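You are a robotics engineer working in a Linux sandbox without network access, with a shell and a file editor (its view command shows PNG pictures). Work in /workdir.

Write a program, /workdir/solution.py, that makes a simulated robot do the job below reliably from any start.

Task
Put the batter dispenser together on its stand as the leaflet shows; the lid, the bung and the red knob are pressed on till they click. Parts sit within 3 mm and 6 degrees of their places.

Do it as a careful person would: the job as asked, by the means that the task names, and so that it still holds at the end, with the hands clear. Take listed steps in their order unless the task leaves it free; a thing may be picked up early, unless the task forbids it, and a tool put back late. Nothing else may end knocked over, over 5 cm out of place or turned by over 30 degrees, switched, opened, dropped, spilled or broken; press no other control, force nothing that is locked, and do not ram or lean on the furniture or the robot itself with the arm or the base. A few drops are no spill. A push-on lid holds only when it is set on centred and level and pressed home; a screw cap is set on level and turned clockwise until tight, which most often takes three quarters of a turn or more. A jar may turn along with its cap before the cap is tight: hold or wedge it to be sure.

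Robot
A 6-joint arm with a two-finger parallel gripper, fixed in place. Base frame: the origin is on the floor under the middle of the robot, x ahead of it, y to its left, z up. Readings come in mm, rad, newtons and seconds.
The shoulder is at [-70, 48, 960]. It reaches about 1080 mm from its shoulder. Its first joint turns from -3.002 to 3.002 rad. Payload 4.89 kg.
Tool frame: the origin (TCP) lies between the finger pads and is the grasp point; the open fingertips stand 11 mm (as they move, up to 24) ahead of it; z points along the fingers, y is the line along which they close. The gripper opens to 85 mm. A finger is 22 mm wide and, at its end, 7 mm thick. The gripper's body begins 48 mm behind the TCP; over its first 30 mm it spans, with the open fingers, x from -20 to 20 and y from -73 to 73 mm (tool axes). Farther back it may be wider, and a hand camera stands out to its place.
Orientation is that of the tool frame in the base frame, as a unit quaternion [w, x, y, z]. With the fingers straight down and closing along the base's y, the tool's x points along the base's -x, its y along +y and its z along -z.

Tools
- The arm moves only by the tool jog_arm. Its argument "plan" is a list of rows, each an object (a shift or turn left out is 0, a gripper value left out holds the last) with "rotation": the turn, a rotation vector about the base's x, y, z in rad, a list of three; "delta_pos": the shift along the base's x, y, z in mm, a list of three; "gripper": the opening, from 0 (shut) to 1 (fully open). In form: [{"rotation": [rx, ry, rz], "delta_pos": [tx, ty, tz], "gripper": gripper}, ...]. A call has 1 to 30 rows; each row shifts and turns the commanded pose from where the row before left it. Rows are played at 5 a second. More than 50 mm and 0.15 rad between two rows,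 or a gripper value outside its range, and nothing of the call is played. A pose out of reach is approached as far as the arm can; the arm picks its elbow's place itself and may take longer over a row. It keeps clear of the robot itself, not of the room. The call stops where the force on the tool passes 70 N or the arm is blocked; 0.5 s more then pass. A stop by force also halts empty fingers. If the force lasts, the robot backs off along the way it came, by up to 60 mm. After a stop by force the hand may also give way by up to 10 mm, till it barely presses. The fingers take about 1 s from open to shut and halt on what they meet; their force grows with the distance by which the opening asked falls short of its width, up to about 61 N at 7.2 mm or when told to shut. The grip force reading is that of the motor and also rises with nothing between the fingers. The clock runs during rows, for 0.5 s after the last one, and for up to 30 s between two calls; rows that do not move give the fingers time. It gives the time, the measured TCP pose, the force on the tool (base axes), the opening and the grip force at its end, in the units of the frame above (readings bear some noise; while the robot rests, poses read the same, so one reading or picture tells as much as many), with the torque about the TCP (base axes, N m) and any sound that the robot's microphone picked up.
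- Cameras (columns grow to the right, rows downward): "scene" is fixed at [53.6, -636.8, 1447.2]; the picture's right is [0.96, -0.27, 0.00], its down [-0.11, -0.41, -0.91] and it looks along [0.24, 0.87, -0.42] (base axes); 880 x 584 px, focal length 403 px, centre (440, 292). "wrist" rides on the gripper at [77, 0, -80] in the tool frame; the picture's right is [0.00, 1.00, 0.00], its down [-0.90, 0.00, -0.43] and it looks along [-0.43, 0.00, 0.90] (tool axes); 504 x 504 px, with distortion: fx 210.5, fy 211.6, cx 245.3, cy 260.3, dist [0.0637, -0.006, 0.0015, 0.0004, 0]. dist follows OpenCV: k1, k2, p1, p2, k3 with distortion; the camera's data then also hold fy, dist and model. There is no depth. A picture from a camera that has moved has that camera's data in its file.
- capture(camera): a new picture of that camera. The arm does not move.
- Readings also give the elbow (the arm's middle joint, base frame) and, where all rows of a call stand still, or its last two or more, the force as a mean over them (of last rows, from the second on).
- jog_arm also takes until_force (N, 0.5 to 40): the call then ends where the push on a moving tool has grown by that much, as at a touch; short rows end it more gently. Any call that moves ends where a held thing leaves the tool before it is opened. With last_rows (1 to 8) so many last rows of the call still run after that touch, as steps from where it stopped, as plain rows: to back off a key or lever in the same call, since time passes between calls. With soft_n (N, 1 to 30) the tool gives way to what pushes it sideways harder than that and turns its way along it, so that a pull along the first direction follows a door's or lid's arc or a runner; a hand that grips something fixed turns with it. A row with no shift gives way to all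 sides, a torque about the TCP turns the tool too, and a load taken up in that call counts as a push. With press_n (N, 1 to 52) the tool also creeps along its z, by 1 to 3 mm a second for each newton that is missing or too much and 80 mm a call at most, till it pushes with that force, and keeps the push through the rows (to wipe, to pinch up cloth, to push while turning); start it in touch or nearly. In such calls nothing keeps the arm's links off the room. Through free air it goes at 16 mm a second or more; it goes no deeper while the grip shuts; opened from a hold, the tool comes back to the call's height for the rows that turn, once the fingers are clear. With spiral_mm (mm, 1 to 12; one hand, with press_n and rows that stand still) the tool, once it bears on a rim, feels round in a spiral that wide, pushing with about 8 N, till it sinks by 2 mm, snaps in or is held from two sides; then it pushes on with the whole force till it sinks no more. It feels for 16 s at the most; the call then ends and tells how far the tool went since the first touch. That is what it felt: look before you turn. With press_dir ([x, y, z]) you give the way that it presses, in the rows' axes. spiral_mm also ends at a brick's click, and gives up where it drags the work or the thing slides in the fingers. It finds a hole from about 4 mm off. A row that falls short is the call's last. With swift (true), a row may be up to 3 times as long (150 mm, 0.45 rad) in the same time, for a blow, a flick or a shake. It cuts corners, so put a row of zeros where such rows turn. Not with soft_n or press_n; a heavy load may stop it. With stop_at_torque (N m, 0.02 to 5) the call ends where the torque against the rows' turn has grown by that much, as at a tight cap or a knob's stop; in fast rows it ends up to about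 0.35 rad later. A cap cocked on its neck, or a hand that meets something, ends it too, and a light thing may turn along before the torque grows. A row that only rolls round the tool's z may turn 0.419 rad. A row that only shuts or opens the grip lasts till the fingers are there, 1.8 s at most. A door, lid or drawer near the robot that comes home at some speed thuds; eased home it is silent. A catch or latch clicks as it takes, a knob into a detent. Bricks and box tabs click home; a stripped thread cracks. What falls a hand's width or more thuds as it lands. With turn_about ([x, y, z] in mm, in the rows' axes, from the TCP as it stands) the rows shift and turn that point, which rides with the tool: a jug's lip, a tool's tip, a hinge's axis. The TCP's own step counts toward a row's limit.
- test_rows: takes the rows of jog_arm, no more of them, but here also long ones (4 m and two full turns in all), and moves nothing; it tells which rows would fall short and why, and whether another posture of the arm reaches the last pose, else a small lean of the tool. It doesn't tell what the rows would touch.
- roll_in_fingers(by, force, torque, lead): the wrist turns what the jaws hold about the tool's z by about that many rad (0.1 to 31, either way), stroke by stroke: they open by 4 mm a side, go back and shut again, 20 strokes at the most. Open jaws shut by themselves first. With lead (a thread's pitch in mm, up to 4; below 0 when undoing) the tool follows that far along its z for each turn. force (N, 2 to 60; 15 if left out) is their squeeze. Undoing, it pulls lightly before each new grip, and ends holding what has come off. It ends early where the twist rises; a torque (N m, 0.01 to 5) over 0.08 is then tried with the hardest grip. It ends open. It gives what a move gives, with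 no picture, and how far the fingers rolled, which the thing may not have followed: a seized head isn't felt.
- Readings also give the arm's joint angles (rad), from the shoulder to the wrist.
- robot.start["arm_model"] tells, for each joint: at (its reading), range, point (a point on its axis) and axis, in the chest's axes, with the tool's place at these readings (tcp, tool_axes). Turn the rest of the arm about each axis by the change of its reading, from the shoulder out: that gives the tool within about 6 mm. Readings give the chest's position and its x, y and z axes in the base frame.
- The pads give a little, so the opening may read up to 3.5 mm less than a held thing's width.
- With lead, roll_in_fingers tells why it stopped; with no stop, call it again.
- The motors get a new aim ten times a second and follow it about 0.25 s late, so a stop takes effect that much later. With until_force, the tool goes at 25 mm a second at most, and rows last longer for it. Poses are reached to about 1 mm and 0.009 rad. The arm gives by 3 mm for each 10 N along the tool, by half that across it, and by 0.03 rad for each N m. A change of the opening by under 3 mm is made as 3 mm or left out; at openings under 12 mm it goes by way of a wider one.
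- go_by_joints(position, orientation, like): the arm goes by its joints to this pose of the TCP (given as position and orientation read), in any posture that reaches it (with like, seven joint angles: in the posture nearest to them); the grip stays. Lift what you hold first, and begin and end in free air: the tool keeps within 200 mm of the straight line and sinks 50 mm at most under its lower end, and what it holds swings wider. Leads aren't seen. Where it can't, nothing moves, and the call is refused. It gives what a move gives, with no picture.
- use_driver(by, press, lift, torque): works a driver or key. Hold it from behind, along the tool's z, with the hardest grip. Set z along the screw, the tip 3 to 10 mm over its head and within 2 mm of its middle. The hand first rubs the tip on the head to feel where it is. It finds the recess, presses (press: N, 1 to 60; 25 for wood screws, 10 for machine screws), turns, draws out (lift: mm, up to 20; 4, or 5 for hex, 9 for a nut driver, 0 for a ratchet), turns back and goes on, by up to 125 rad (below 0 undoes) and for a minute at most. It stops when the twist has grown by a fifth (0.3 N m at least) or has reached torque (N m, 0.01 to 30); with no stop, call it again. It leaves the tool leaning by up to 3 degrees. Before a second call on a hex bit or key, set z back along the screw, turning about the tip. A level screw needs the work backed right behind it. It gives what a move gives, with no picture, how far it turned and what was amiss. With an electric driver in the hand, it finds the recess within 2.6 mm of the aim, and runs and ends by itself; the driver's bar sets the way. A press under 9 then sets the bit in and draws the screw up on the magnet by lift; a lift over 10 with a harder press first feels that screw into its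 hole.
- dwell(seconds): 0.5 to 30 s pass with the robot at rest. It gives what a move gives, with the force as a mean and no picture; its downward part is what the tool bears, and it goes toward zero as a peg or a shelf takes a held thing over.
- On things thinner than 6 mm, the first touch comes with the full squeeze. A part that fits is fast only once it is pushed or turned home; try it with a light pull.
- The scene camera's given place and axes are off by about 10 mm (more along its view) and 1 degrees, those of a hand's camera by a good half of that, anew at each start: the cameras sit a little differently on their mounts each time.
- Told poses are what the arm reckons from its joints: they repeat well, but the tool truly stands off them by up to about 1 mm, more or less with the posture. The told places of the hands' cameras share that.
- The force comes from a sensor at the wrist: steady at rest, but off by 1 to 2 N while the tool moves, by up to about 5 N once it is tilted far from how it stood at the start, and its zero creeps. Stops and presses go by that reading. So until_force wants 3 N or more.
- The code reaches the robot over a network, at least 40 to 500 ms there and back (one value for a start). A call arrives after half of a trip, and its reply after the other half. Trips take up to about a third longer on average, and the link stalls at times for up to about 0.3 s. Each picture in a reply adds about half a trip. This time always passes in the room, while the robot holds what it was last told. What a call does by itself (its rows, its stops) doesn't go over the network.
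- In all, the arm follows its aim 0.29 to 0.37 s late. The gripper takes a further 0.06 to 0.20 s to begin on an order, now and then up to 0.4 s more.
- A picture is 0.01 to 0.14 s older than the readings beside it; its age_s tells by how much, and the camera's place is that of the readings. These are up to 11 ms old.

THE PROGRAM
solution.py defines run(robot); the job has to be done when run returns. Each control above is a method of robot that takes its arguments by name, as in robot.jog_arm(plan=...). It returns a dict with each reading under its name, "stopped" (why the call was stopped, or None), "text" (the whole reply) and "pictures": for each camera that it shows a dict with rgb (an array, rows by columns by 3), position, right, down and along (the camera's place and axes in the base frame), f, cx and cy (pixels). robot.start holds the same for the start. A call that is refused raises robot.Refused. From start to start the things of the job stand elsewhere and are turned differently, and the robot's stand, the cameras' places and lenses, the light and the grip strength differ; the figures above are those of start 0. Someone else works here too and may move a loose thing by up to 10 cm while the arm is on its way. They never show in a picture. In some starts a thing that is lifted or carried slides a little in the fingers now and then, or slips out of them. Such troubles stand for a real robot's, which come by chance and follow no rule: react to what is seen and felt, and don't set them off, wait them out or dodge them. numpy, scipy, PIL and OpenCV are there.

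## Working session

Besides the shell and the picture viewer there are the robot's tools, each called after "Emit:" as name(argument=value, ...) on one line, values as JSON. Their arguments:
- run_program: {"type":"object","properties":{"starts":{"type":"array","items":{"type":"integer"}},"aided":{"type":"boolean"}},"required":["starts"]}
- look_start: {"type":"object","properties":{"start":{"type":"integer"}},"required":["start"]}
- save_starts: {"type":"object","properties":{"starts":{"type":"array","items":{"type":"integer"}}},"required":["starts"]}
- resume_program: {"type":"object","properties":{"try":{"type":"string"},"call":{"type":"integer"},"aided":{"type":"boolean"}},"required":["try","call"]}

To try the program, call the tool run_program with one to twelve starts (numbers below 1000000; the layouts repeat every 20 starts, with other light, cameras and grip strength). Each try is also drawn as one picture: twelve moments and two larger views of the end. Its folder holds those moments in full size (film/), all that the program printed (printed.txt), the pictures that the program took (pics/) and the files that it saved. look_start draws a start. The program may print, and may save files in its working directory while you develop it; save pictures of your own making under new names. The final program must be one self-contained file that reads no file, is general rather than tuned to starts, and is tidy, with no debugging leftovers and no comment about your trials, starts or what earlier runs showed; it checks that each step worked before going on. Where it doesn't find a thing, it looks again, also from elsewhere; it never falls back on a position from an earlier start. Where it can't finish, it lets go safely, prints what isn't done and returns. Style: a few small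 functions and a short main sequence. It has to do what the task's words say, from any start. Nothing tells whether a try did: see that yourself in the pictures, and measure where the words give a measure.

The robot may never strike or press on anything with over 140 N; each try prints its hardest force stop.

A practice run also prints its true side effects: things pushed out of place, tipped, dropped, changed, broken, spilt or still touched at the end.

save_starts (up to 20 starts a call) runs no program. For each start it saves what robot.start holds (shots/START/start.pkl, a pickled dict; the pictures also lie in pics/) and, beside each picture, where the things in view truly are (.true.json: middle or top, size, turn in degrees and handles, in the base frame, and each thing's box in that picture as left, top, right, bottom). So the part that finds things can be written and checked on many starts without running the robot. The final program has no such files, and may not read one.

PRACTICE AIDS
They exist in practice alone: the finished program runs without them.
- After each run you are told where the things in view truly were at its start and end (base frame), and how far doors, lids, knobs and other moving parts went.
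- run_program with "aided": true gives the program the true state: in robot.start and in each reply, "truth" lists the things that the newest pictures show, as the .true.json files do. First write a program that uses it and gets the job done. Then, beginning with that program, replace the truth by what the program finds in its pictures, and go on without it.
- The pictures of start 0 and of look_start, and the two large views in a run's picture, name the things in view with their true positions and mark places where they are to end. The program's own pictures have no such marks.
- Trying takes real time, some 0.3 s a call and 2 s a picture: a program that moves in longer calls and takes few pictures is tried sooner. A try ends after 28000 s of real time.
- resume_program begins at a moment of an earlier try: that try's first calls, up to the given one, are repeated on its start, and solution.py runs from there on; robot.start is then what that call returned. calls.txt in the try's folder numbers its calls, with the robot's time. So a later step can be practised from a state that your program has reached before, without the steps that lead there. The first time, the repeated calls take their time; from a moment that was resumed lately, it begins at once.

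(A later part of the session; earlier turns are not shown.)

View /workdir/tmp/z.png

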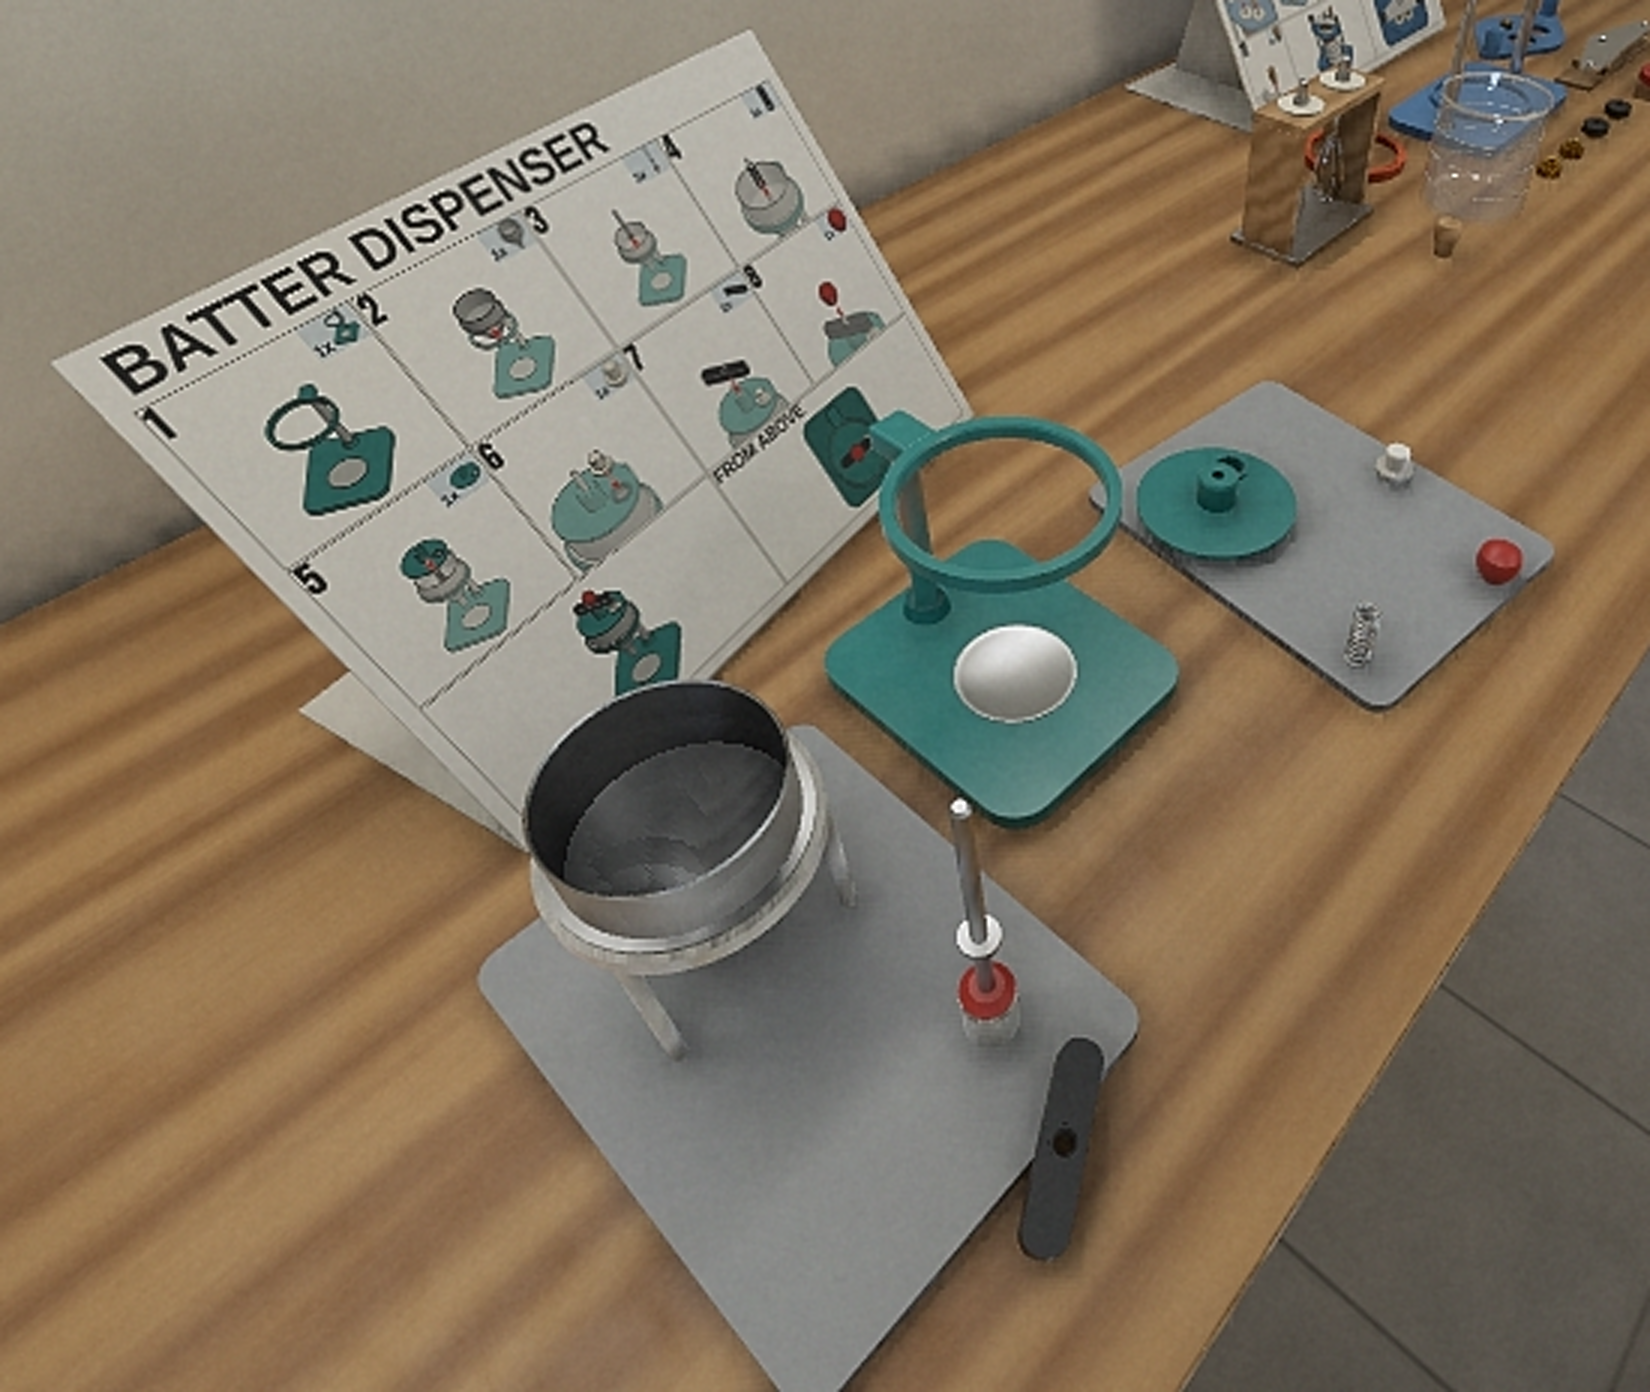

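View /workdir/runs/002_start2/pics/000_scene.png

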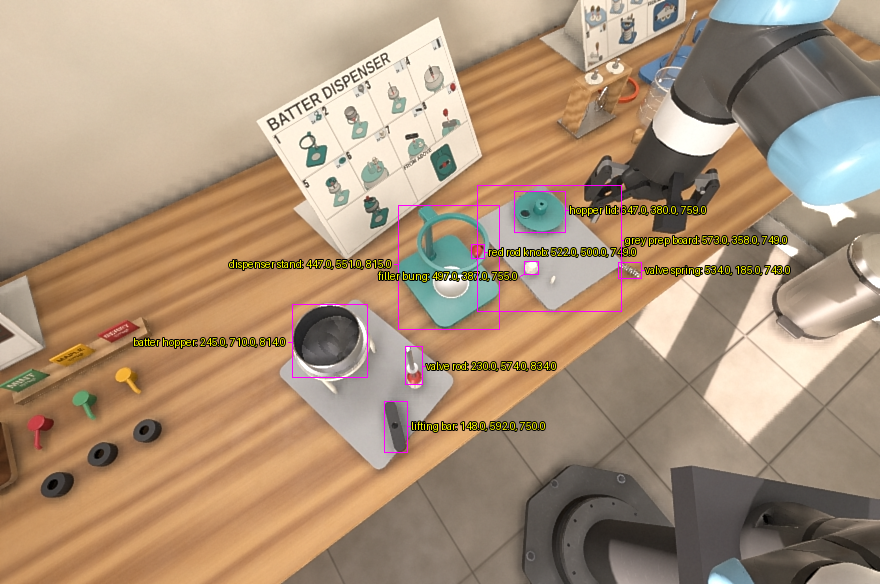

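```bash
cd /workdir; ls -R runs | head; cat > tmp/b.py <<'E'
import json,pickle,cv2,numpy as np
st=pickle.load(open(f'shots/2/start.pkl','rb'))
im=st['pictures']['scene']['rgb'][:,:,::-1]
cv2.imwrite('tmp/z.png',cv2.resize(im[0:480,230:680],None,fx=3,fy=3,interpolation=cv2.INTER_CUBIC))
E
python3 tmp/b.py
```

```text
runs:
002_start2

runs/002_start2:
pics

runs/002_start2/pics:
000_scene.json
000_scene.png
000_wrist.json
```

View /workdir/tmp/z.png

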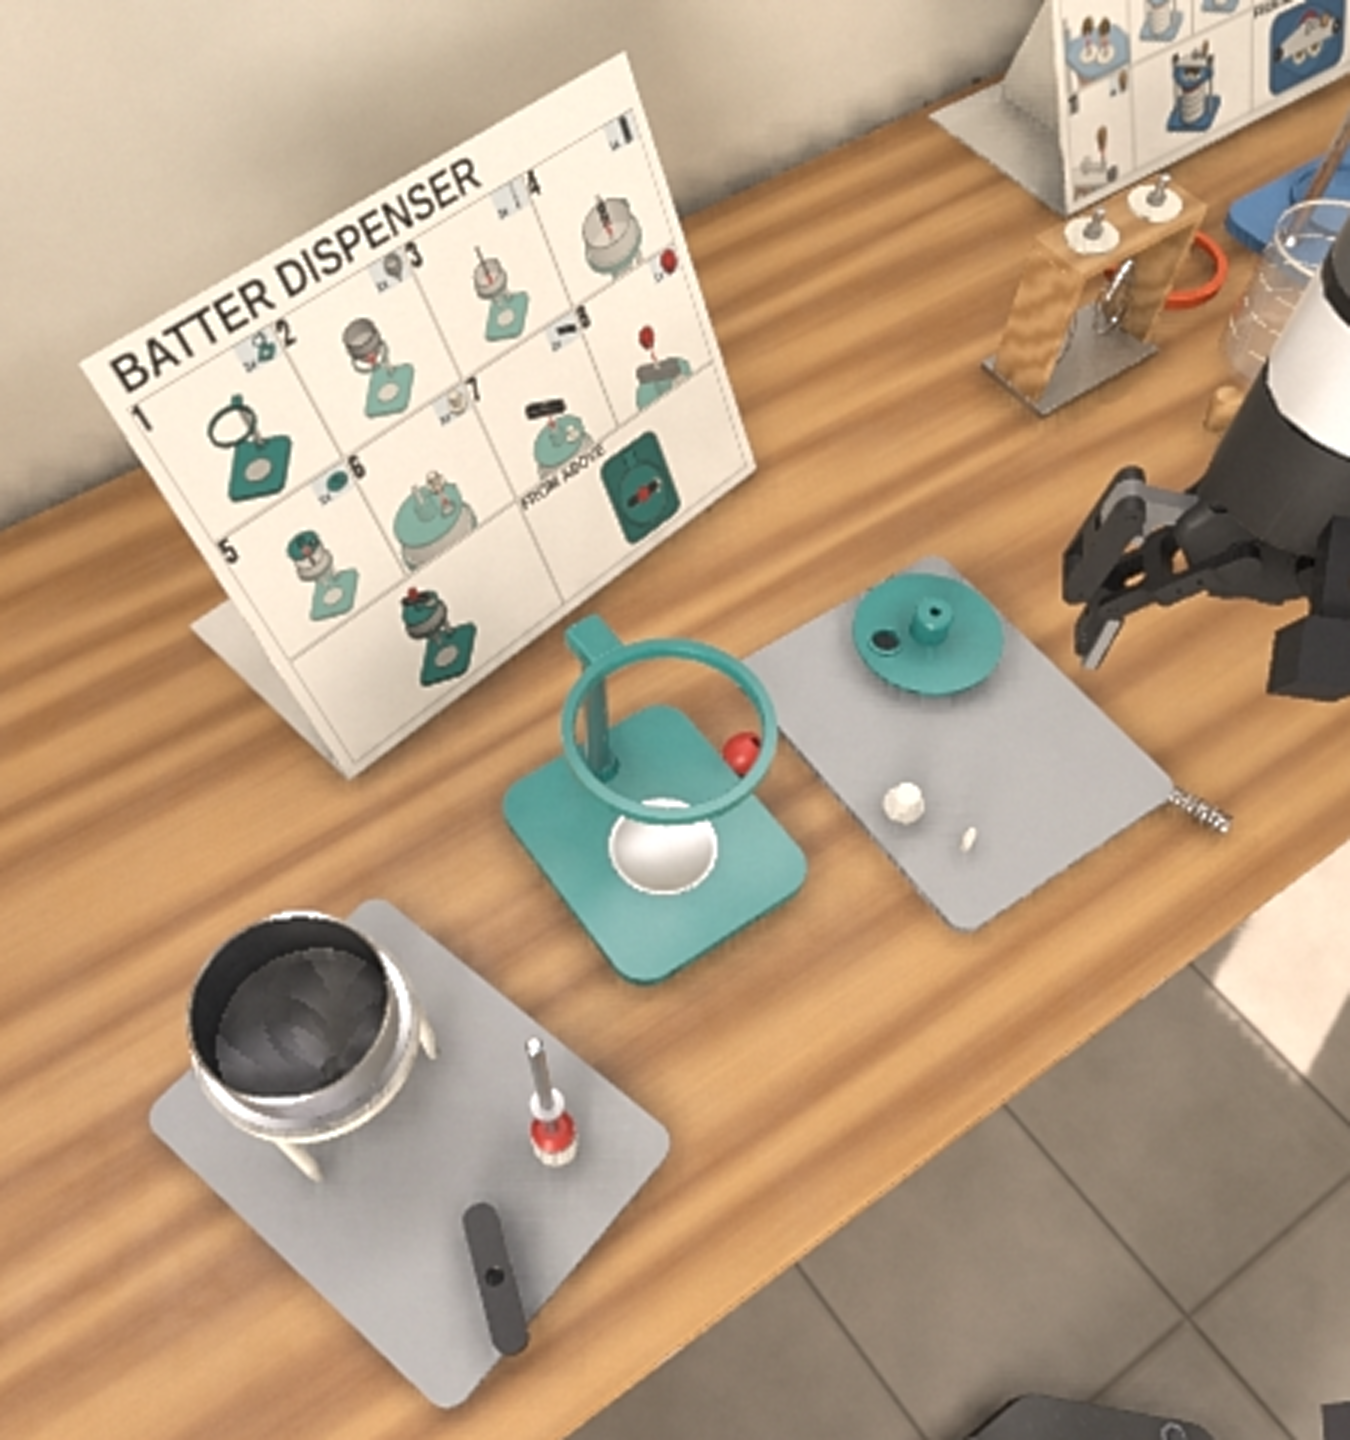

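```bash
cd /workdir; mkdir -p dev; cat > dev/base0.py <<'E'
import numpy as np, cv2, pickle
from scipy.spatial.transform import Rotation as Rot
CAM_P=np.array([77.,0,-80]); 
CAM_R=np.array([[0,1,0],[-0.9026,0,-0.4305],[-0.4305,0,0.9026]]).T  # columns right, down, along in tool
def unit(v): v=np.asarray(v,float); return v/np.linalg.norm(v)
def pose(r):
    w,x,y,z=r['orientation']; return np.array(r['position'],float), Rot.from_quat([x,y,z,w]).as_matrix()
def frame(z,xhint):
    z=unit(z); x=unit(np.asarray(xhint,float)-z*np.dot(z,xhint)); return np.c_[x,np.cross(z,x),z]
class Arm:
    def __init__(s,robot):
        s.robot=robot; s.r=robot.start; s.shots=[]
    def move(s,p,R=None,g=None,step=40,**kw):
        p0,R0=pose(s.r); R=R0 if R is None else R
        d=np.asarray(p,float)-p0; w=Rot.from_matrix(R@R0.T).as_rotvec()
        n=int(max(1,np.ceil(np.linalg.norm(d)/step),np.ceil(np.linalg.norm(w)/0.14)))
        row={'delta_pos':list(d/n),'rotation':list(w/n)}
        if g is not None: row['gripper']=g
        rows=[row]*n+[{'delta_pos':[0,0,0]}]
        for i in range(0,len(rows),30):
            s.r=s.robot.jog_arm(plan=rows[i:i+30],**kw)
        p1,R1=pose(s.r)
        print('move',np.round(p,1),'err',np.round(p1-p,1),np.round(Rot.from_matrix(R1@R.T).as_rotvec(),3),s.r['stopped'],list(s.r['pictures']), s.r['time'], s.r['joint angles'])
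        return s.r
    def snap(s,name):
        r=s.robot.capture(camera='wrist')
        s.shots.append((name,s.r,r)); return r
    def view(s,target,along,down,dist,name):
        a=unit(along); d=unit(np.asarray(down,float)-a*np.dot(a,down)); Rc=np.c_[np.cross(d,a),d,a]
        R=Rc@CAM_R.T; p=np.asarray(target)-a*dist-R@CAM_P
        s.move(p,R); return s.snap(name)
E
cat dev/base0.py > solution.py; cat >> solution.py <<'E'
def run(robot):
    A=Arm(robot)
    print(robot.start.get('truth'))
    u=unit([1,-1.07,0]); v=np.array([-u[1],u[0],0])
    stand=np.array([489,679,735.])
    A.move([450,400,1100])
    r=A.view(stand+v*0+[0,0,50],[0.3,0.3,-1],[1,1,0],450,'top')
    print(r.keys()); print(r['text']); print(r.get('truth'))
    A.move([450,450,1100],frame([0,0,-1],[0,1,0]))
    A.move([450,450,1100],frame([0,0,-1],[1,1,0]))
    A.snap('flip')
    leaf=stand+v*190+[0,0,150]
    A.view(leaf,v*0.8+[0,0,-0.6],[0,0,-1],330,'leaf')
    A.view(leaf,v*0.8+[0,0,-0.6],[0,0,-1],280,'leaf')
    pickle.dump(A.shots,open('shots.pkl','wb'))
E
```

```text
(no output)
```

Emit:
run_program(starts=[12], aided=true)

```text
start 12: the program ran to its end; ended at 18 s after 10 calls; force stops 0; side effects: none; picture: runs/003_start12/film.png
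truly, at the start (base frame, mm): dispenser stand middle [489.0, 679.0, 815.0], turned -47.0 degrees; batter hopper middle [333.0, 814.0, 814.0], turned -46.0 degrees; valve rod middle [282.0, 688.0, 834.0], turned -46.0 degrees; valve spring middle [480.0, 464.0, 764.0], turned 124.0 degrees; lifting bar middle [224.0, 658.0, 748.0], turned 163.0 degrees; hopper lid middle [617.0, 530.0, 759.0], turned -25.0 degrees; filler bung middle [642.0, 397.0, 755.0], turned -116.0 degrees; red rod knob middle [541.0, 357.0, 756.0], turned 65.0 degrees; grey prep board middle [603.0, 462.0, 749.0], turned -52.0 degrees
truly, at the end (base frame, mm): dispenser stand middle [489.0, 679.0, 815.0], turned -47.0 degrees; batter hopper middle [333.0, 814.0, 814.0], turned -46.0 degrees; valve rod middle [282.0, 688.0, 834.0], turned -46.0 degrees; valve spring middle [480.0, 464.0, 764.0], turned 124.0 degrees; lifting bar middle [224.0, 658.0, 748.0], turned 163.0 degrees; hopper lid middle [617.0, 530.0, 759.0], turned -25.0 degrees; filler bung middle [642.0, 397.0, 755.0], turned -116.0 degrees; red rod knob middle [541.0, 357.0, 756.0], turned 65.0 degrees; grey prep board middle [603.0, 462.0, 749.0], turned -52.0 degrees; grey prep board middle [301.0, 776.0, 789.0], turned -46.0 degrees; leaflet middle [618.0, 892.0, 868.0], turned -33.0 degrees
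0, 29.0, 27.0], 'yaw': 65.0, 'tilt': 0, 'foot_top_z': [743.0, 770.0]}, {'name': 'grey prep board', 'centre': [603.0, 462.0, 749.0], 'size': [200.0, 260.0, 29.0], 'yaw': -52.0, 'tilt': 0, 'foot_top_z': [735.0, 764.0]}]
move [ 450  400 1100] err [ 0.1  0.6 -0.3] [ 0.     0.002 -0.   ] None [] 2.7 [0.557, 0.124, 0.0, 1.548, 1.674, 1.571, 0.559]
move [ 416.6  606.6 1116. ] err [-0.4 -0.8 -0.5] [0.    0.002 0.001] None [] 5.2 [0.846, 0.518, 0.0, 0.969, 1.442, 1.567, 0.059]
dict_keys(['stopped', 'text', 'taken', 'truth', 'pictures'])
taken
[{'name': 'dispenser stand', 'centre': [489.0, 679.0, 815.0], 'size': [150.0, 176.0, 160.0], 'yaw': -47.0, 'tilt': 0, 'foot_top_z': [735.0, 895.0]}, {'name': 'batter hopper', 'centre': [333.0, 814.0, 814.0], 'size': [114.0, 114.0, 130.0], 'yaw': -46.0, 'tilt': 0, 'foot_top_z': [749.0, 879.0]}, {'name': 'valve rod', 'centre': [282.0, 688.0, 834.0], 'size': [26.0, 26.0, 182.0], 'yaw': -46.0, 'tilt': 0, 'foot_top_z': [743.0, 925.0]}, {'name': 'valve spring', 'centre': [480.0, 464.0, 764.0], 'size': [16.0, 16.0, 43.0], 'yaw': 124.0, 'tilt': 0, 'foot_top_z': [743.0, 786.0]}, {'name': 'lifting bar', 'centre': [224.0, 658.0, 748.0], 'size': [84.0, 20.0, 14.0], 'yaw': 163.0, 'tilt': 15, 'foot_top_z': [734.0, 763.0]}, {'name': 'hopper lid', 'centre': [617.0, 530.0, 759.0], 'size': [112.0, 112.0, 33.0], 'yaw': -25.0, 'tilt': 0, 'foot_top_z': [743.0, 776.0]}, {'name': 'filler bung', 'centre': [642.0, 397.0, 755.0], 'size': [27.0, 27.0, 24.0], 'yaw': -116.0, 'tilt': 0, 'foot_top_z': [743.0, 767.0]}, {'name': 'red rod knob', 'centre': [541.0, 357.0, 756.0], 'size': [29.0, 29.0, 27.0], 'yaw': 65.0, 'tilt': 0, 'foot_top_z': [743.0, 770.0]}, {'name': 'grey prep board', 'centre': [301.0, 776.0, 789.0], 'size': [200.0, 260.0, 108.0], 'yaw': -46.0, 'tilt': 0,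 'foot_top_z': [735.0, 843.0]}, {'name': 'grey prep board', 'centre': [603.0, 462.0, 749.0], 'size': [200.0, 260.0, 29.0], 'yaw': -52.0, 'tilt': 0, 'foot_top_z': [735.0, 764.0]}]
move [ 450  450 1100] err [ 0.5 -0.3  0.9] [-0.001  0.001 -0.003] None [] 10.6 [0.628, 0.213, 0.0, 1.44, 1.651, 1.571, 2.201]
move [ 450  450 1100] err [-0.3 -0.3 -0.2] [0.    0.004 0.002] None [] 13.1 [0.628, 0.213, 0.0, 1.443, 1.653, 1.567, 2.983]
move [481.1 671.7 991.7] err [ -18.9 -145.3   70. ] [-0.632  0.638  0.031] None [] 15.6 [0.703, 0.199, 0.0, 1.754, 2.426, 1.539, 3.06]
move [510.4 699.  961.7] err [ -42.1 -157.9   90.6] [-0.574  0.572  0.043] None [] 17.5 [0.712, 0.227, 0.0, 1.792, 2.581, 1.532, 3.061]
```

```bash
cd /workdir; ls -R runs/003_start12; cat runs/003_start12/calls.txt; python3 -c "
import cv2,numpy as np,glob
f=sorted(glob.glob('runs/003_start12/pics/*wrist.png'));print(f)
cv2.imwrite('tmp/z.png',np.hstack([cv2.resize(cv2.imread(x),None,fx=1.7,fy=1.7,interpolation=cv2.INTER_CUBIC) for x in f[-4:-2]]))"
```

```text
runs/003_start12:
calls.txt
film
film.png
pics
printed.txt
shots.pkl
solution.py

runs/003_start12/film:
00_0s.png
01_0s.png
02_5s.png
03_5s.png
04_5s.png
05_11s.png
06_11s.png
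07_16s.png
08_16s.png
09_16s.png
10_18s.png
11_18s.png

runs/003_start12/pics:
000_scene.json
000_scene.png
000_wrist.json
000_wrist.png
004_wrist.json
004_wrist.png
008_wrist.json
008_wrist.png
011_wrist.json
011_wrist.png
013_wrist.json
013_wrist.png
1 2.7 s jog_arm
2 5.2 s jog_arm
3 5.7 s capture
4 10.6 s jog_arm
5 13.1 s jog_arm
6 13.5 s capture
7 15.6 s jog_arm
8 16.0 s capture
9 17.5 s jog_arm
10 17.9 s capture
['runs/003_start12/pics/000_wrist.png', 'runs/003_start12/pics/004_wrist.png', 'runs/003_start12/pics/008_wrist.png', 'runs/003_start12/pics/011_wrist.png', 'runs/003_start12/pics/013_wrist.png']
```

View /workdir/tmp/z.png

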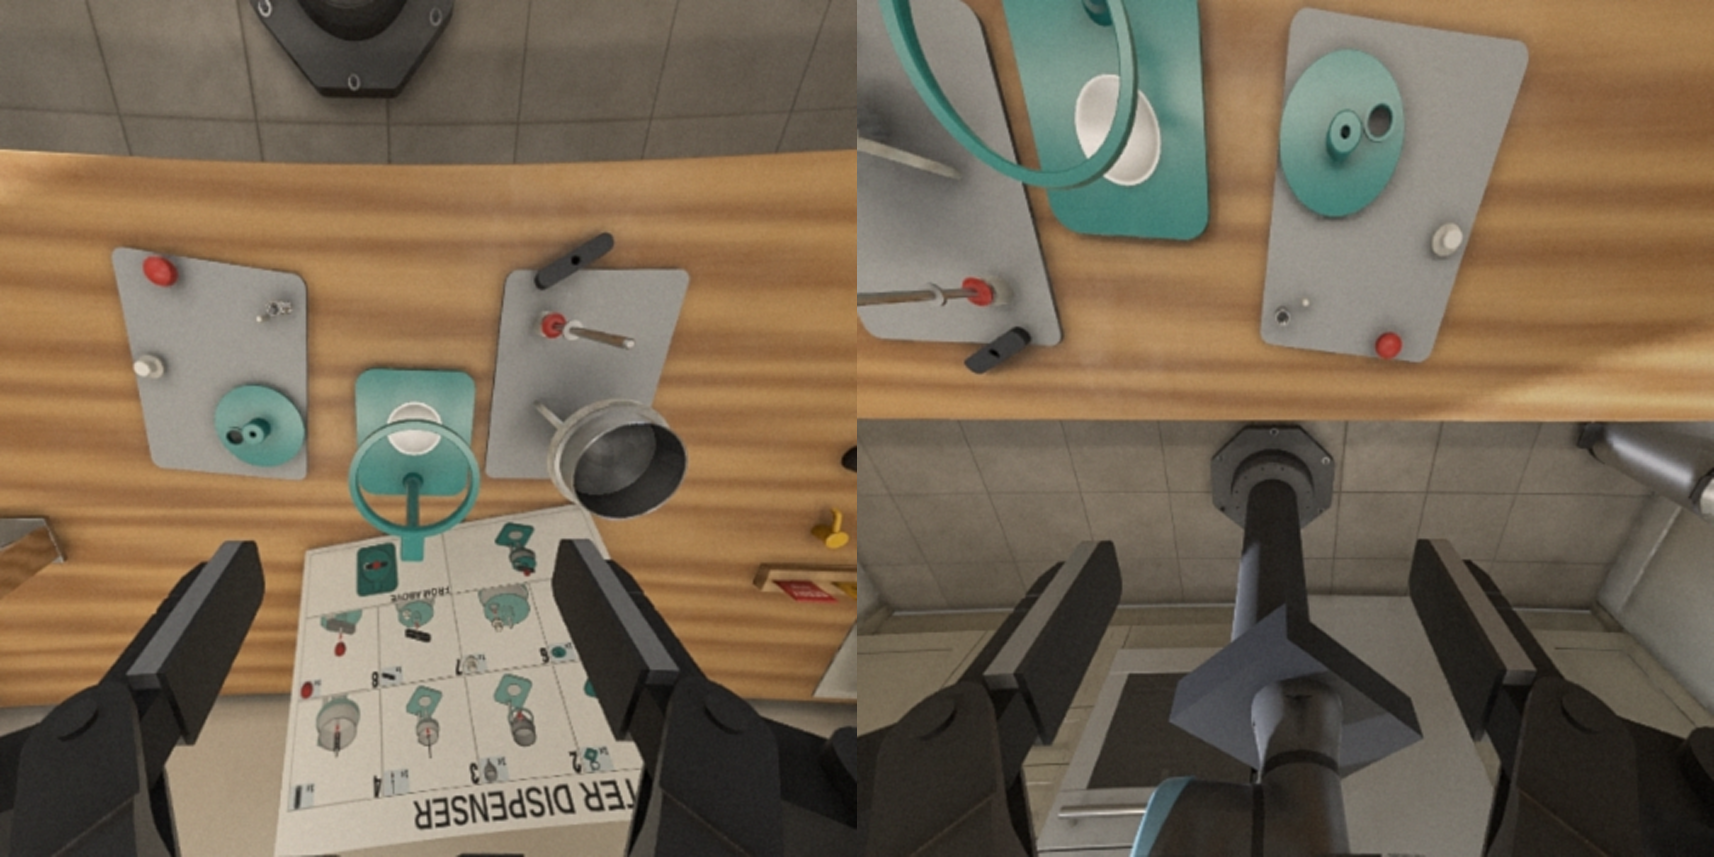

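View /workdir/runs/003_start12/film.png

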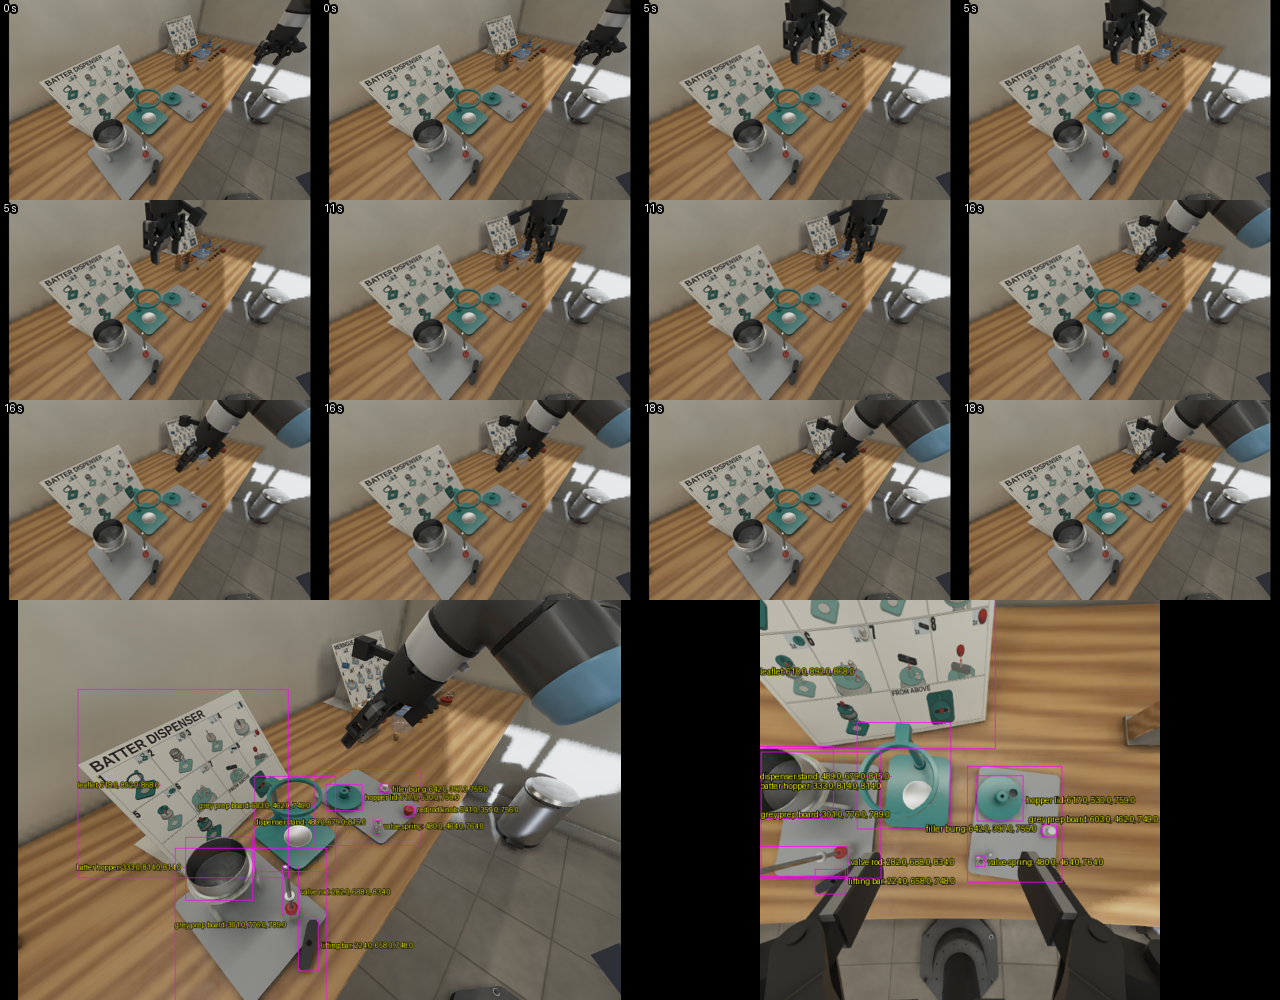

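```bash
cd /workdir; cat > tmp/c.py <<'E'
import pickle,numpy as np,cv2
sh=pickle.load(open('runs/003_start12/shots.pkl','rb'))
st=pickle.load(open('shots/12/start.pkl','rb'))
def ray(c,u,v):
    K=np.array([[c['f'],0,c['cx']],[0,c.get('fy',c['f']),c['cy']],[0,0,1]])
    x,y=cv2.undistortPoints(np.array([[[u,v]]],float),K,np.array(c.get('dist',np.zeros(5))))[0,0]
    d=c['right']*x+c['down']*y+c['along'];return c['position'],d/np.linalg.norm(d)
def tri(rs):
    A=sum(np.eye(3)-np.outer(d,d) for p,d in rs);b=sum((np.eye(3)-np.outer(d,d))@p for p,d in rs);return np.linalg.solve(A,b)
w=sh[0][2]['pictures']['wrist'];s=st['pictures']['scene']
for a,b in [((376,566),(856,453)),((276,853),(750,30)),((306,550),(975,412)),((510,610),(608,505)),((338,720),(770,195)),((520,562),(607,612))]:
    print(tri([ray(w,a[0]/1.7,a[1]/1.7),ray(s,70+b[0]/3,120+b[1]/3)]).round())
print(sh[0][1])
for i in range(20):
    st=pickle.load(open(f'shots/{i}/start.pkl','rb'))
    w=st['pictures']['wrist'];m=st['arm_model']
    from scipy.spatial.transform import Rotation as Rot
    q=st['orientation'];R=Rot.from_quat(q[1:]+q[:1]).as_matrix()
    print(i,(R.T@(w['position']-st['position'])).round(1),w['f'],w['fy'],w['cx'],w['cy'],w['dist'],m['point'][0],np.round(np.array(m['tcp'])+st['chest position']-st['position'],1))
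E
python3 tmp/c.py
```

```text
[701. 797. 737.]
[877. 849. 983.]
[792. 712. 696.]
[550. 911. 840.]
[792. 839. 900.]
[516. 918. 779.]
{'stopped': None, 'text': "time: 5.2\nposition: [416.2, 605.8, 1115.5]\norientation: [-0.021, -0.383, 0.923, -0.008]\nwrist_force: [-0.2, -0.2, -0.3]\nft_torque: [0.04, -0.03, 0.0]\nfinger_gap: 85.1\ngripper_force: 0.2\njoint angles: [0.846, 0.518, 0.0, 0.969, 1.442, 1.567, 0.059]\nelbow: [194.0, 162.0, 1329.0]\njoints allow a turn about the tool's z of: [2.967, -2.967]\nchest position: [-0.1, -0.1, 960.1]\nchest axes: [[1.0, 0.0001, 0.0], [-0.0001, 1.0, 0.0], [0.0, 0.0, 1.0]]", 'time': 5.2, 'position': [416.2, 605.8, 1115.5], 'orientation': [-0.021, -0.383, 0.923, -0.008], 'wrist_force': [-0.2, -0.2, -0.3], 'ft_torque': [0.04, -0.03, 0.0], 'finger_gap': 85.1, 'gripper_force': 0.2, 'joint angles': [0.846, 0.518, 0.0, 0.969, 1.442, 1.567, 0.059], 'elbow': [194.0, 162.0, 1329.0], "joints allow a turn about the tool's z of": [2.967, -2.967], 'chest position': [-0.1, -0.1, 960.1], 'chest axes': [[1.0, 0.0001, 0.0], [-0.0001, 1.0, 0.0], [0.0, 0.0, 1.0]], 'truth': [{'name': 'dispenser stand', 'centre': [489.0, 679.0, 815.0], 'size': [150.0, 176.0, 160.0], 'yaw': -47.0, 'tilt': 0, 'foot_top_z': [735.0, 895.0]}, {'name': 'batter hopper', 'centre': [333.0, 814.0, 814.0], 'size': [114.0, 114.0, 130.0], 'yaw': -46.0, 'tilt': 0, 'foot_top_z': [749.0, 879.0]}, {'name': 'valve rod', 'centre': [282.0, 688.0, 834.0], 'size': [26.0, 26.0, 182.0], 'yaw': -46.0, 'tilt': 0, 'foot_top_z': [743.0, 925.0]}, {'name': 'valve spring', 'centre': [480.0, 464.0, 764.0], 'size': [16.0, 16.0, 43.0], 'yaw': 124.0, 'tilt': 0, 'foot_top_z': [743.0, 786.0]}, {'name': 'lifting bar', 'centre': [224.0, 658.0, 748.0], 'size': [84.0, 20.0, 14.0], 'yaw': 163.0, 'tilt': 15, 'foot_top_z':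 [734.0, 763.0]}, {'name': 'hopper lid', 'centre': [617.0, 530.0, 759.0], 'size': [112.0, 112.0, 33.0], 'yaw': -25.0, 'tilt': 0, 'foot_top_z': [743.0, 776.0]}, {'name': 'filler bung', 'centre': [642.0, 397.0, 755.0], 'size': [27.0, 27.0, 24.0], 'yaw': -116.0, 'tilt': 0, 'foot_top_z': [743.0, 767.0]}, {'name': 'red rod knob', 'centre': [541.0, 357.0, 756.0], 'size': [29.0, 29.0, 27.0], 'yaw': 65.0, 'tilt': 0, 'foot_top_z': [743.0, 770.0]}, {'name': 'grey prep board', 'centre': [301.0, 776.0, 789.0], 'size': [200.0, 260.0, 108.0], 'yaw': -46.0, 'tilt': 0, 'foot_top_z': [735.0, 843.0]}, {'name': 'grey prep board', 'centre': [603.0, 462.0, 749.0], 'size': [200.0, 260.0, 29.0], 'yaw': -52.0, 'tilt': 0, 'foot_top_z': [735.0, 764.0]}], 'pictures': {}}
0 [ 77.2  -0.6 -80.1] 210.5 211.6 245.3 260.3 [ 0.0637 -0.006   0.0015  0.0004  0.    ] [60.0, 0.0, 0.0] [-0.1  0.3  0. ]
1 [ 77.3  -0.3 -79.7] 210.5 211.6 245.3 260.3 [ 0.0637 -0.006   0.0015  0.0004  0.    ] [60.0, 0.0, 0.0] [-0.1 -0.1 -0.3]
2 [ 77.1  -0.9 -79.9] 210.5 211.6 245.3 260.3 [ 0.0637 -0.006   0.0015  0.0004  0.    ] [60.0, 0.0, 0.0] [ 0.  -0.2  0.2]
3 [ 77.5  -0.6 -80.1] 210.5 211.6 245.3 260.3 [ 0.0637 -0.006   0.0015  0.0004  0.    ] [60.0, 0.0, 0.0] [ 0.  -0.1  0.1]
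4 [ 77.1  -0.4 -79.7] 210.5 211.6 245.3 260.3 [ 0.0637 -0.006   0.0015  0.0004  0.    ] [60.0, 0.0, 0.0] [ 0.3  0.1 -0.2]
5 [ 77.3  -0.6 -80.1] 210.5 211.6 245.3 260.3 [ 0.0637 -0.006   0.0015  0.0004  0.    ] [60.0, 0.0, 0.0] [-0.1 -0.2  0. ]
6 [ 77.   -0.4 -80. ] 210.5 211.6 245.3 260.3 [ 0.0637 -0.006   0.0015  0.0004  0.    ] [60.0, 0.0, 0.0] [-0.1 -0.2 -0.1]
7 [ 77.1  -0.6 -80. ] 210.5 211.6 245.3 260.3 [ 0.0637 -0.006   0.0015  0.0004  0.    ] [60.0, 0.0, 0.0] [-0.2 -0.1  0. ]
8 [ 77.   -0.5 -80. ] 210.5 211.6 245.3 260.3 [ 0.0637 -0.006   0.0015  0.0004  0.    ] [60.0, 0.0, 0.0] [0.1 0.1 0.1]
9 [ 77.3  -0.6 -79.9] 210.5 211.6 245.3 260.3 [ 0.0637 -0.006   0.0015  0.0004  0.    ] [60.0, 0.0, 0.0] [0.3 0.  0. ]
10 [ 77.1  -0.4 -79.8] 210.5 211.6 245.3 260.3 [ 0.0637 -0.006   0.0015  0.0004  0.    ] [60.0, 0.0, 0.0] [ 0.1  0.1 -0.2]
11 [ 77.2  -0.4 -79.9] 210.5 211.6 245.3 260.3 [ 0.0637 -0.006   0.0015  0.0004  0.    ] [60.0, 0.0, 0.0] [0.1 0.  0. ]
12 [ 77.2  -0.6 -80.1] 210.5 211.6 245.3 260.3 [ 0.0637 -0.006   0.0015  0.0004  0.    ] [60.0, 0.0, 0.0] [-0.1 -0.1  0.1]
13 [ 77.4  -0.5 -79.9] 210.5 211.6 245.3 260.3 [ 0.0637 -0.006   0.0015  0.0004  0.    ] [60.0, 0.0, 0.0] [0.1 0.1 0.1]
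14 [ 77.2  -0.4 -80. ] 210.5 211.6 245.3 260.3 [ 0.0637 -0.006   0.0015  0.0004  0.    ] [60.0, 0.0, 0.0] [-0.1  0.   0.2]
15 [ 77.1  -0.5 -79.8] 210.5 211.6 245.3 260.3 [ 0.0637 -0.006   0.0015  0.0004  0.    ] [60.0, 0.0, 0.0] [0.2 0.2 0. ]
16 [ 77.1  -0.5 -79.9] 210.5 211.6 245.3 260.3 [ 0.0637 -0.006   0.0015  0.0004  0.    ] [60.0, 0.0, 0.0] [-0.1  0.  -0.2]
17 [ 77.   -0.5 -79.9] 210.5 211.6 245.3 260.3 [ 0.0637 -0.006   0.0015  0.0004  0.    ] [60.0, 0.0, 0.0] [ 0.1 -0.1 -0.1]
18 [ 77.2  -0.4 -79.8] 210.5 211.6 245.3 260.3 [ 0.0637 -0.006   0.0015  0.0004  0.    ] [60.0, 0.0, 0.0] [ 0.   0.  -0.2]
19 [ 76.8  -0.5 -80.1] 210.5 211.6 245.3 260.3 [ 0.0637 -0.006   0.0015  0.0004  0.    ] [60.0, 0.0, 0.0] [ 0.2 -0.1  0. ]
```

```bash
cd /workdir; cat dev/base0.py > solution.py; cat >> solution.py <<'E'
def run(robot):
    A=Arm(robot)
    u=unit([0.839,-0.545,0]); v=np.array([-u[1],u[0],0]); up=unit(v*0.35+[0,0,0.94]); Z=np.array([0,0,1.])
    mid=np.array([618,892,868.])-v*10
    A.move([450,400,1100])
    A.move([560,560,1050],frame(v*0.2-Z,-v))
    A.view(mid+u*100-up*95,v*0.75-Z*0.66,Z,175,'above')
    A.view(mid+u*100-up*30,v*0.8-Z*0.6,Z,175,'78')
    A.view(mid+u*100+up*50,v*0.85-Z*0.5,Z,170,'34')
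    A.view(mid-u*100+up*50,v*0.7-Z*0.7,Z,175,'12')
    A.view(mid-u*80-up*20,v*0.6-Z*0.8,Z,200,'56')
    A.move([450,500,1100],frame(-Z,-v))
    # parts
    for name,p in [('lid',[617,530,760]),('bung',[642,397,755]),('knob',[541,357,756]),('spring',[480,464,764])]:
        p=np.array(p,float)
        A.move(p+[0,0,130],frame(-Z,-v))
        A.move(p+[0,0,50],frame(-Z,-v)); A.snap(name)
        A.move(p+[0,0,130],frame(-Z,-v))
    A.move([480,464,1000],frame(-Z,-v))
    for name,p in [('rod',[282,688,925]),('hopper',[333,814,890]),('stand',[489,679,895])]:
        p=np.array(p,float)
        A.move([*(p[:2]-v[:2]*15),980],frame(-Z+v*0.2,-v))
        A.move(p+[0,0,40]-v*15,frame(-Z+v*0.2,-v)); A.snap(name)
        A.move([*(p[:2]-v[:2]*15),980],frame(-Z+v*0.2,-v))
    A.move([200,640,980],frame(-Z,-v))
    A.move([200,640,800],frame(-Z,-v)); A.snap('bar')
    A.move([200,640,980],frame(-Z,-v))
    pickle.dump(A.shots,open('shots.pkl','wb'))
E
```

```text
(no output)
```

Emit:
run_program(starts=[12])

```text
start 12: the program ran to its end; ended at 77 s after 46 calls; force stops 0; side effects: none; picture: runs/004_start12/film.png
truly, at the start (base frame, mm): dispenser stand middle [489.0, 679.0, 815.0], turned -47.0 degrees; batter hopper middle [333.0, 814.0, 814.0], turned -46.0 degrees; valve rod middle [282.0, 688.0, 834.0], turned -46.0 degrees; valve spring middle [480.0, 464.0, 764.0], turned 124.0 degrees; lifting bar middle [224.0, 658.0, 748.0], turned 163.0 degrees; hopper lid middle [617.0, 530.0, 759.0], turned -25.0 degrees; filler bung middle [642.0, 397.0, 755.0], turned -116.0 degrees; red rod knob middle [541.0, 357.0, 756.0], turned 65.0 degrees; grey prep board middle [603.0, 462.0, 749.0], turned -52.0 degrees
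truly, at the end (base frame, mm): dispenser stand middle [489.0, 679.0, 815.0], turned -47.0 degrees; batter hopper middle [333.0, 814.0, 814.0], turned -46.0 degrees; valve rod middle [282.0, 688.0, 834.0], turned -46.0 degrees; valve spring middle [480.0, 464.0, 764.0], turned 124.0 degrees; lifting bar middle [224.0, 658.0, 748.0], turned 163.0 degrees; hopper lid middle [592.0, 479.0, 759.0], turned -25.0 degrees; filler bung middle [642.0, 397.0, 755.0], turned -116.0 degrees; red rod knob middle [541.0, 357.0, 756.0], turned 65.0 degrees; grey prep board middle [301.0, 776.0, 789.0], turned -46.0 degrees
-0.004  0.003 -0.002] None [] 34.6 [0.408, 0.613, 0.0, 1.435, 2.044, 1.573, -0.585]
move [541. 357. 886.] err [-0.3 -0.2  0.1] [ 0.006 -0.003  0.004] None [] 36.5 [0.412, 0.389, 0.0, 1.794, 2.189, 1.567, -0.588]
move [541. 357. 806.] err [0.  0.  0.2] [-0.006  0.003  0.004] None [] 38.4 [0.414, 0.52, 0.0, 1.848, 2.363, 1.574, -0.585]
move [541. 357. 886.] err [ 0.   0.4 -0.4] [ 0.004  0.002 -0.005] None [] 40.8 [0.412, 0.393, 0.0, 1.789, 2.182, 1.567, -0.578]
move [480. 464. 894.] err [0.5 0.2 0.1] [-0.001  0.002  0.002] None [] 42.9 [0.62, 0.438, 0.0, 1.695, 2.131, 1.571, -0.379]
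move [480. 464. 814.] err [0.  0.  0.2] [-0.003 -0.004 -0.007] None [] 44.8 [0.621, 0.552, 0.0, 1.765, 2.318, 1.576, -0.367]
move [480. 464. 894.] err [-0.5 -0.1 -0.3] [ 0.001 -0.002  0.002] None [] 47.1 [0.62, 0.436, 0.0, 1.7, 2.136, 1.569, -0.377]
move [ 480  464 1000] err [ 0.3 -0.2 -0.2] [ 0.001 -0.002  0.002] None [] 49.0 [0.618, 0.33, 0.0, 1.552, 1.883, 1.569, -0.379]
move [273.8 675.4 980. ] err [-0.1  0.5 -0.2] [ 0.003  0.003 -0.001] None [] 51.9 [1.079, 0.454, 0.0, 1.494, 2.147, 1.585, 0.086]
move [273.8 675.4 965. ] err [-0.  -0.2 -0.2] [ 0.003  0.003 -0.001] None [] 53.4 [1.079, 0.466, 0.0, 1.517, 2.183, 1.583, 0.084]
move [273.8 675.4 980. ] err [-0.  -0.1 -0.3] [-0.005 -0.004 -0.001] None [] 55.5 [1.082, 0.456, 0.0, 1.491, 2.14, 1.595, 0.086]
move [324.8 801.4 980. ] err [-0.  -0.1  0.7] [-0.003 -0.005  0.007] None [] 57.6 [1.1, 0.789, 0.0, 0.939, 1.925, 1.595, 0.096]
move [324.8 801.4 930. ] err [ 0.4  0.1 -0.1] [ 0.     0.004 -0.001] None [] 59.3 [1.098, 0.82, 0.0, 1.014, 2.028, 1.588, 0.103]
move [324.8 801.4 980. ] err [ 0.4  0.1 -0.3] [ 0.004  0.001 -0.003] None [] 61.7 [1.098, 0.789, 0.0, 0.941, 1.927, 1.588, 0.103]
move [480.8 666.4 980. ] err [-0.2 -0.3 -0.1] [ 0.004  0.001 -0.003] None [] 64.2 [0.826, 0.635, 0.0, 1.206, 2.037, 1.534, -0.162]
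move [480.8 666.4 935. ] err [-0.2  0.3  0.4] [-0.006  0.002  0.007] None [] 65.9 [0.827, 0.674, 0.0, 1.258, 2.121, 1.539, -0.171]
move [480.8 666.4 980. ] err [-0.2 -0.  -0.2] [ 0.002 -0.007 -0.002] None [] 68.2 [0.829, 0.634, 0.0, 1.21, 2.044, 1.543, -0.162]
move [200 640 980] err [-0.4  0.6 -0.2] [ 0.002  0.001 -0.005] None [] 71.1 [1.15, 0.414, 0.0, 1.487, 1.902, 1.569, 0.161]
move [200 640 800] err [ 0.3 -0.5 -0.4] [-0.001  0.002  0.004] None [] 73.4 [1.148, 0.628, 0.0, 1.676, 2.302, 1.569, 0.15]
move [200 640 980] err [-0.2  0.3  0.3] [0.002 0.001 0.004] None [] 76.3 [1.148, 0.414, 0.0, 1.487, 1.901, 1.569, 0.152]
```

```bash
cd /workdir; cat > dev/show.py <<'E'
import sys,pickle,cv2,numpy as np
def grid(ims,n,path):
    h=max(i.shape[0] for i in ims);w=max(i.shape[1] for i in ims)
    ims=[cv2.copyMakeBorder(i,0,h-i.shape[0],0,w-i.shape[1],cv2.BORDER_CONSTANT) for i in ims]
    while len(ims)%n: ims.append(np.zeros_like(ims[0]))
    cv2.imwrite(path,np.vstack([np.hstack(ims[i:i+n]) for i in range(0,len(ims),n)]))
E
cat > tmp/d.py <<'E'
import sys;sys.path.insert(0,'dev')
from show import *
sh=pickle.load(open('runs/004_start12/shots.pkl','rb'))
im=[s[2]['pictures']['wrist']['rgb'][:,:,::-1] for s in sh]
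grid([cv2.resize(i[60:400,60:440][::-1,::-1],None,fx=2.3,fy=2.3,interpolation=cv2.INTER_CUBIC) for i in [im[0],im[1],im[2],im[4]]],2,'tmp/z.png')
grid([cv2.resize(i[200:420,135:355],None,fx=2.2,fy=2.2,interpolation=cv2.INTER_CUBIC) for i in im[5:]],4,'tmp/y.png')
E
python3 tmp/d.py
```

```text
(no output)
```

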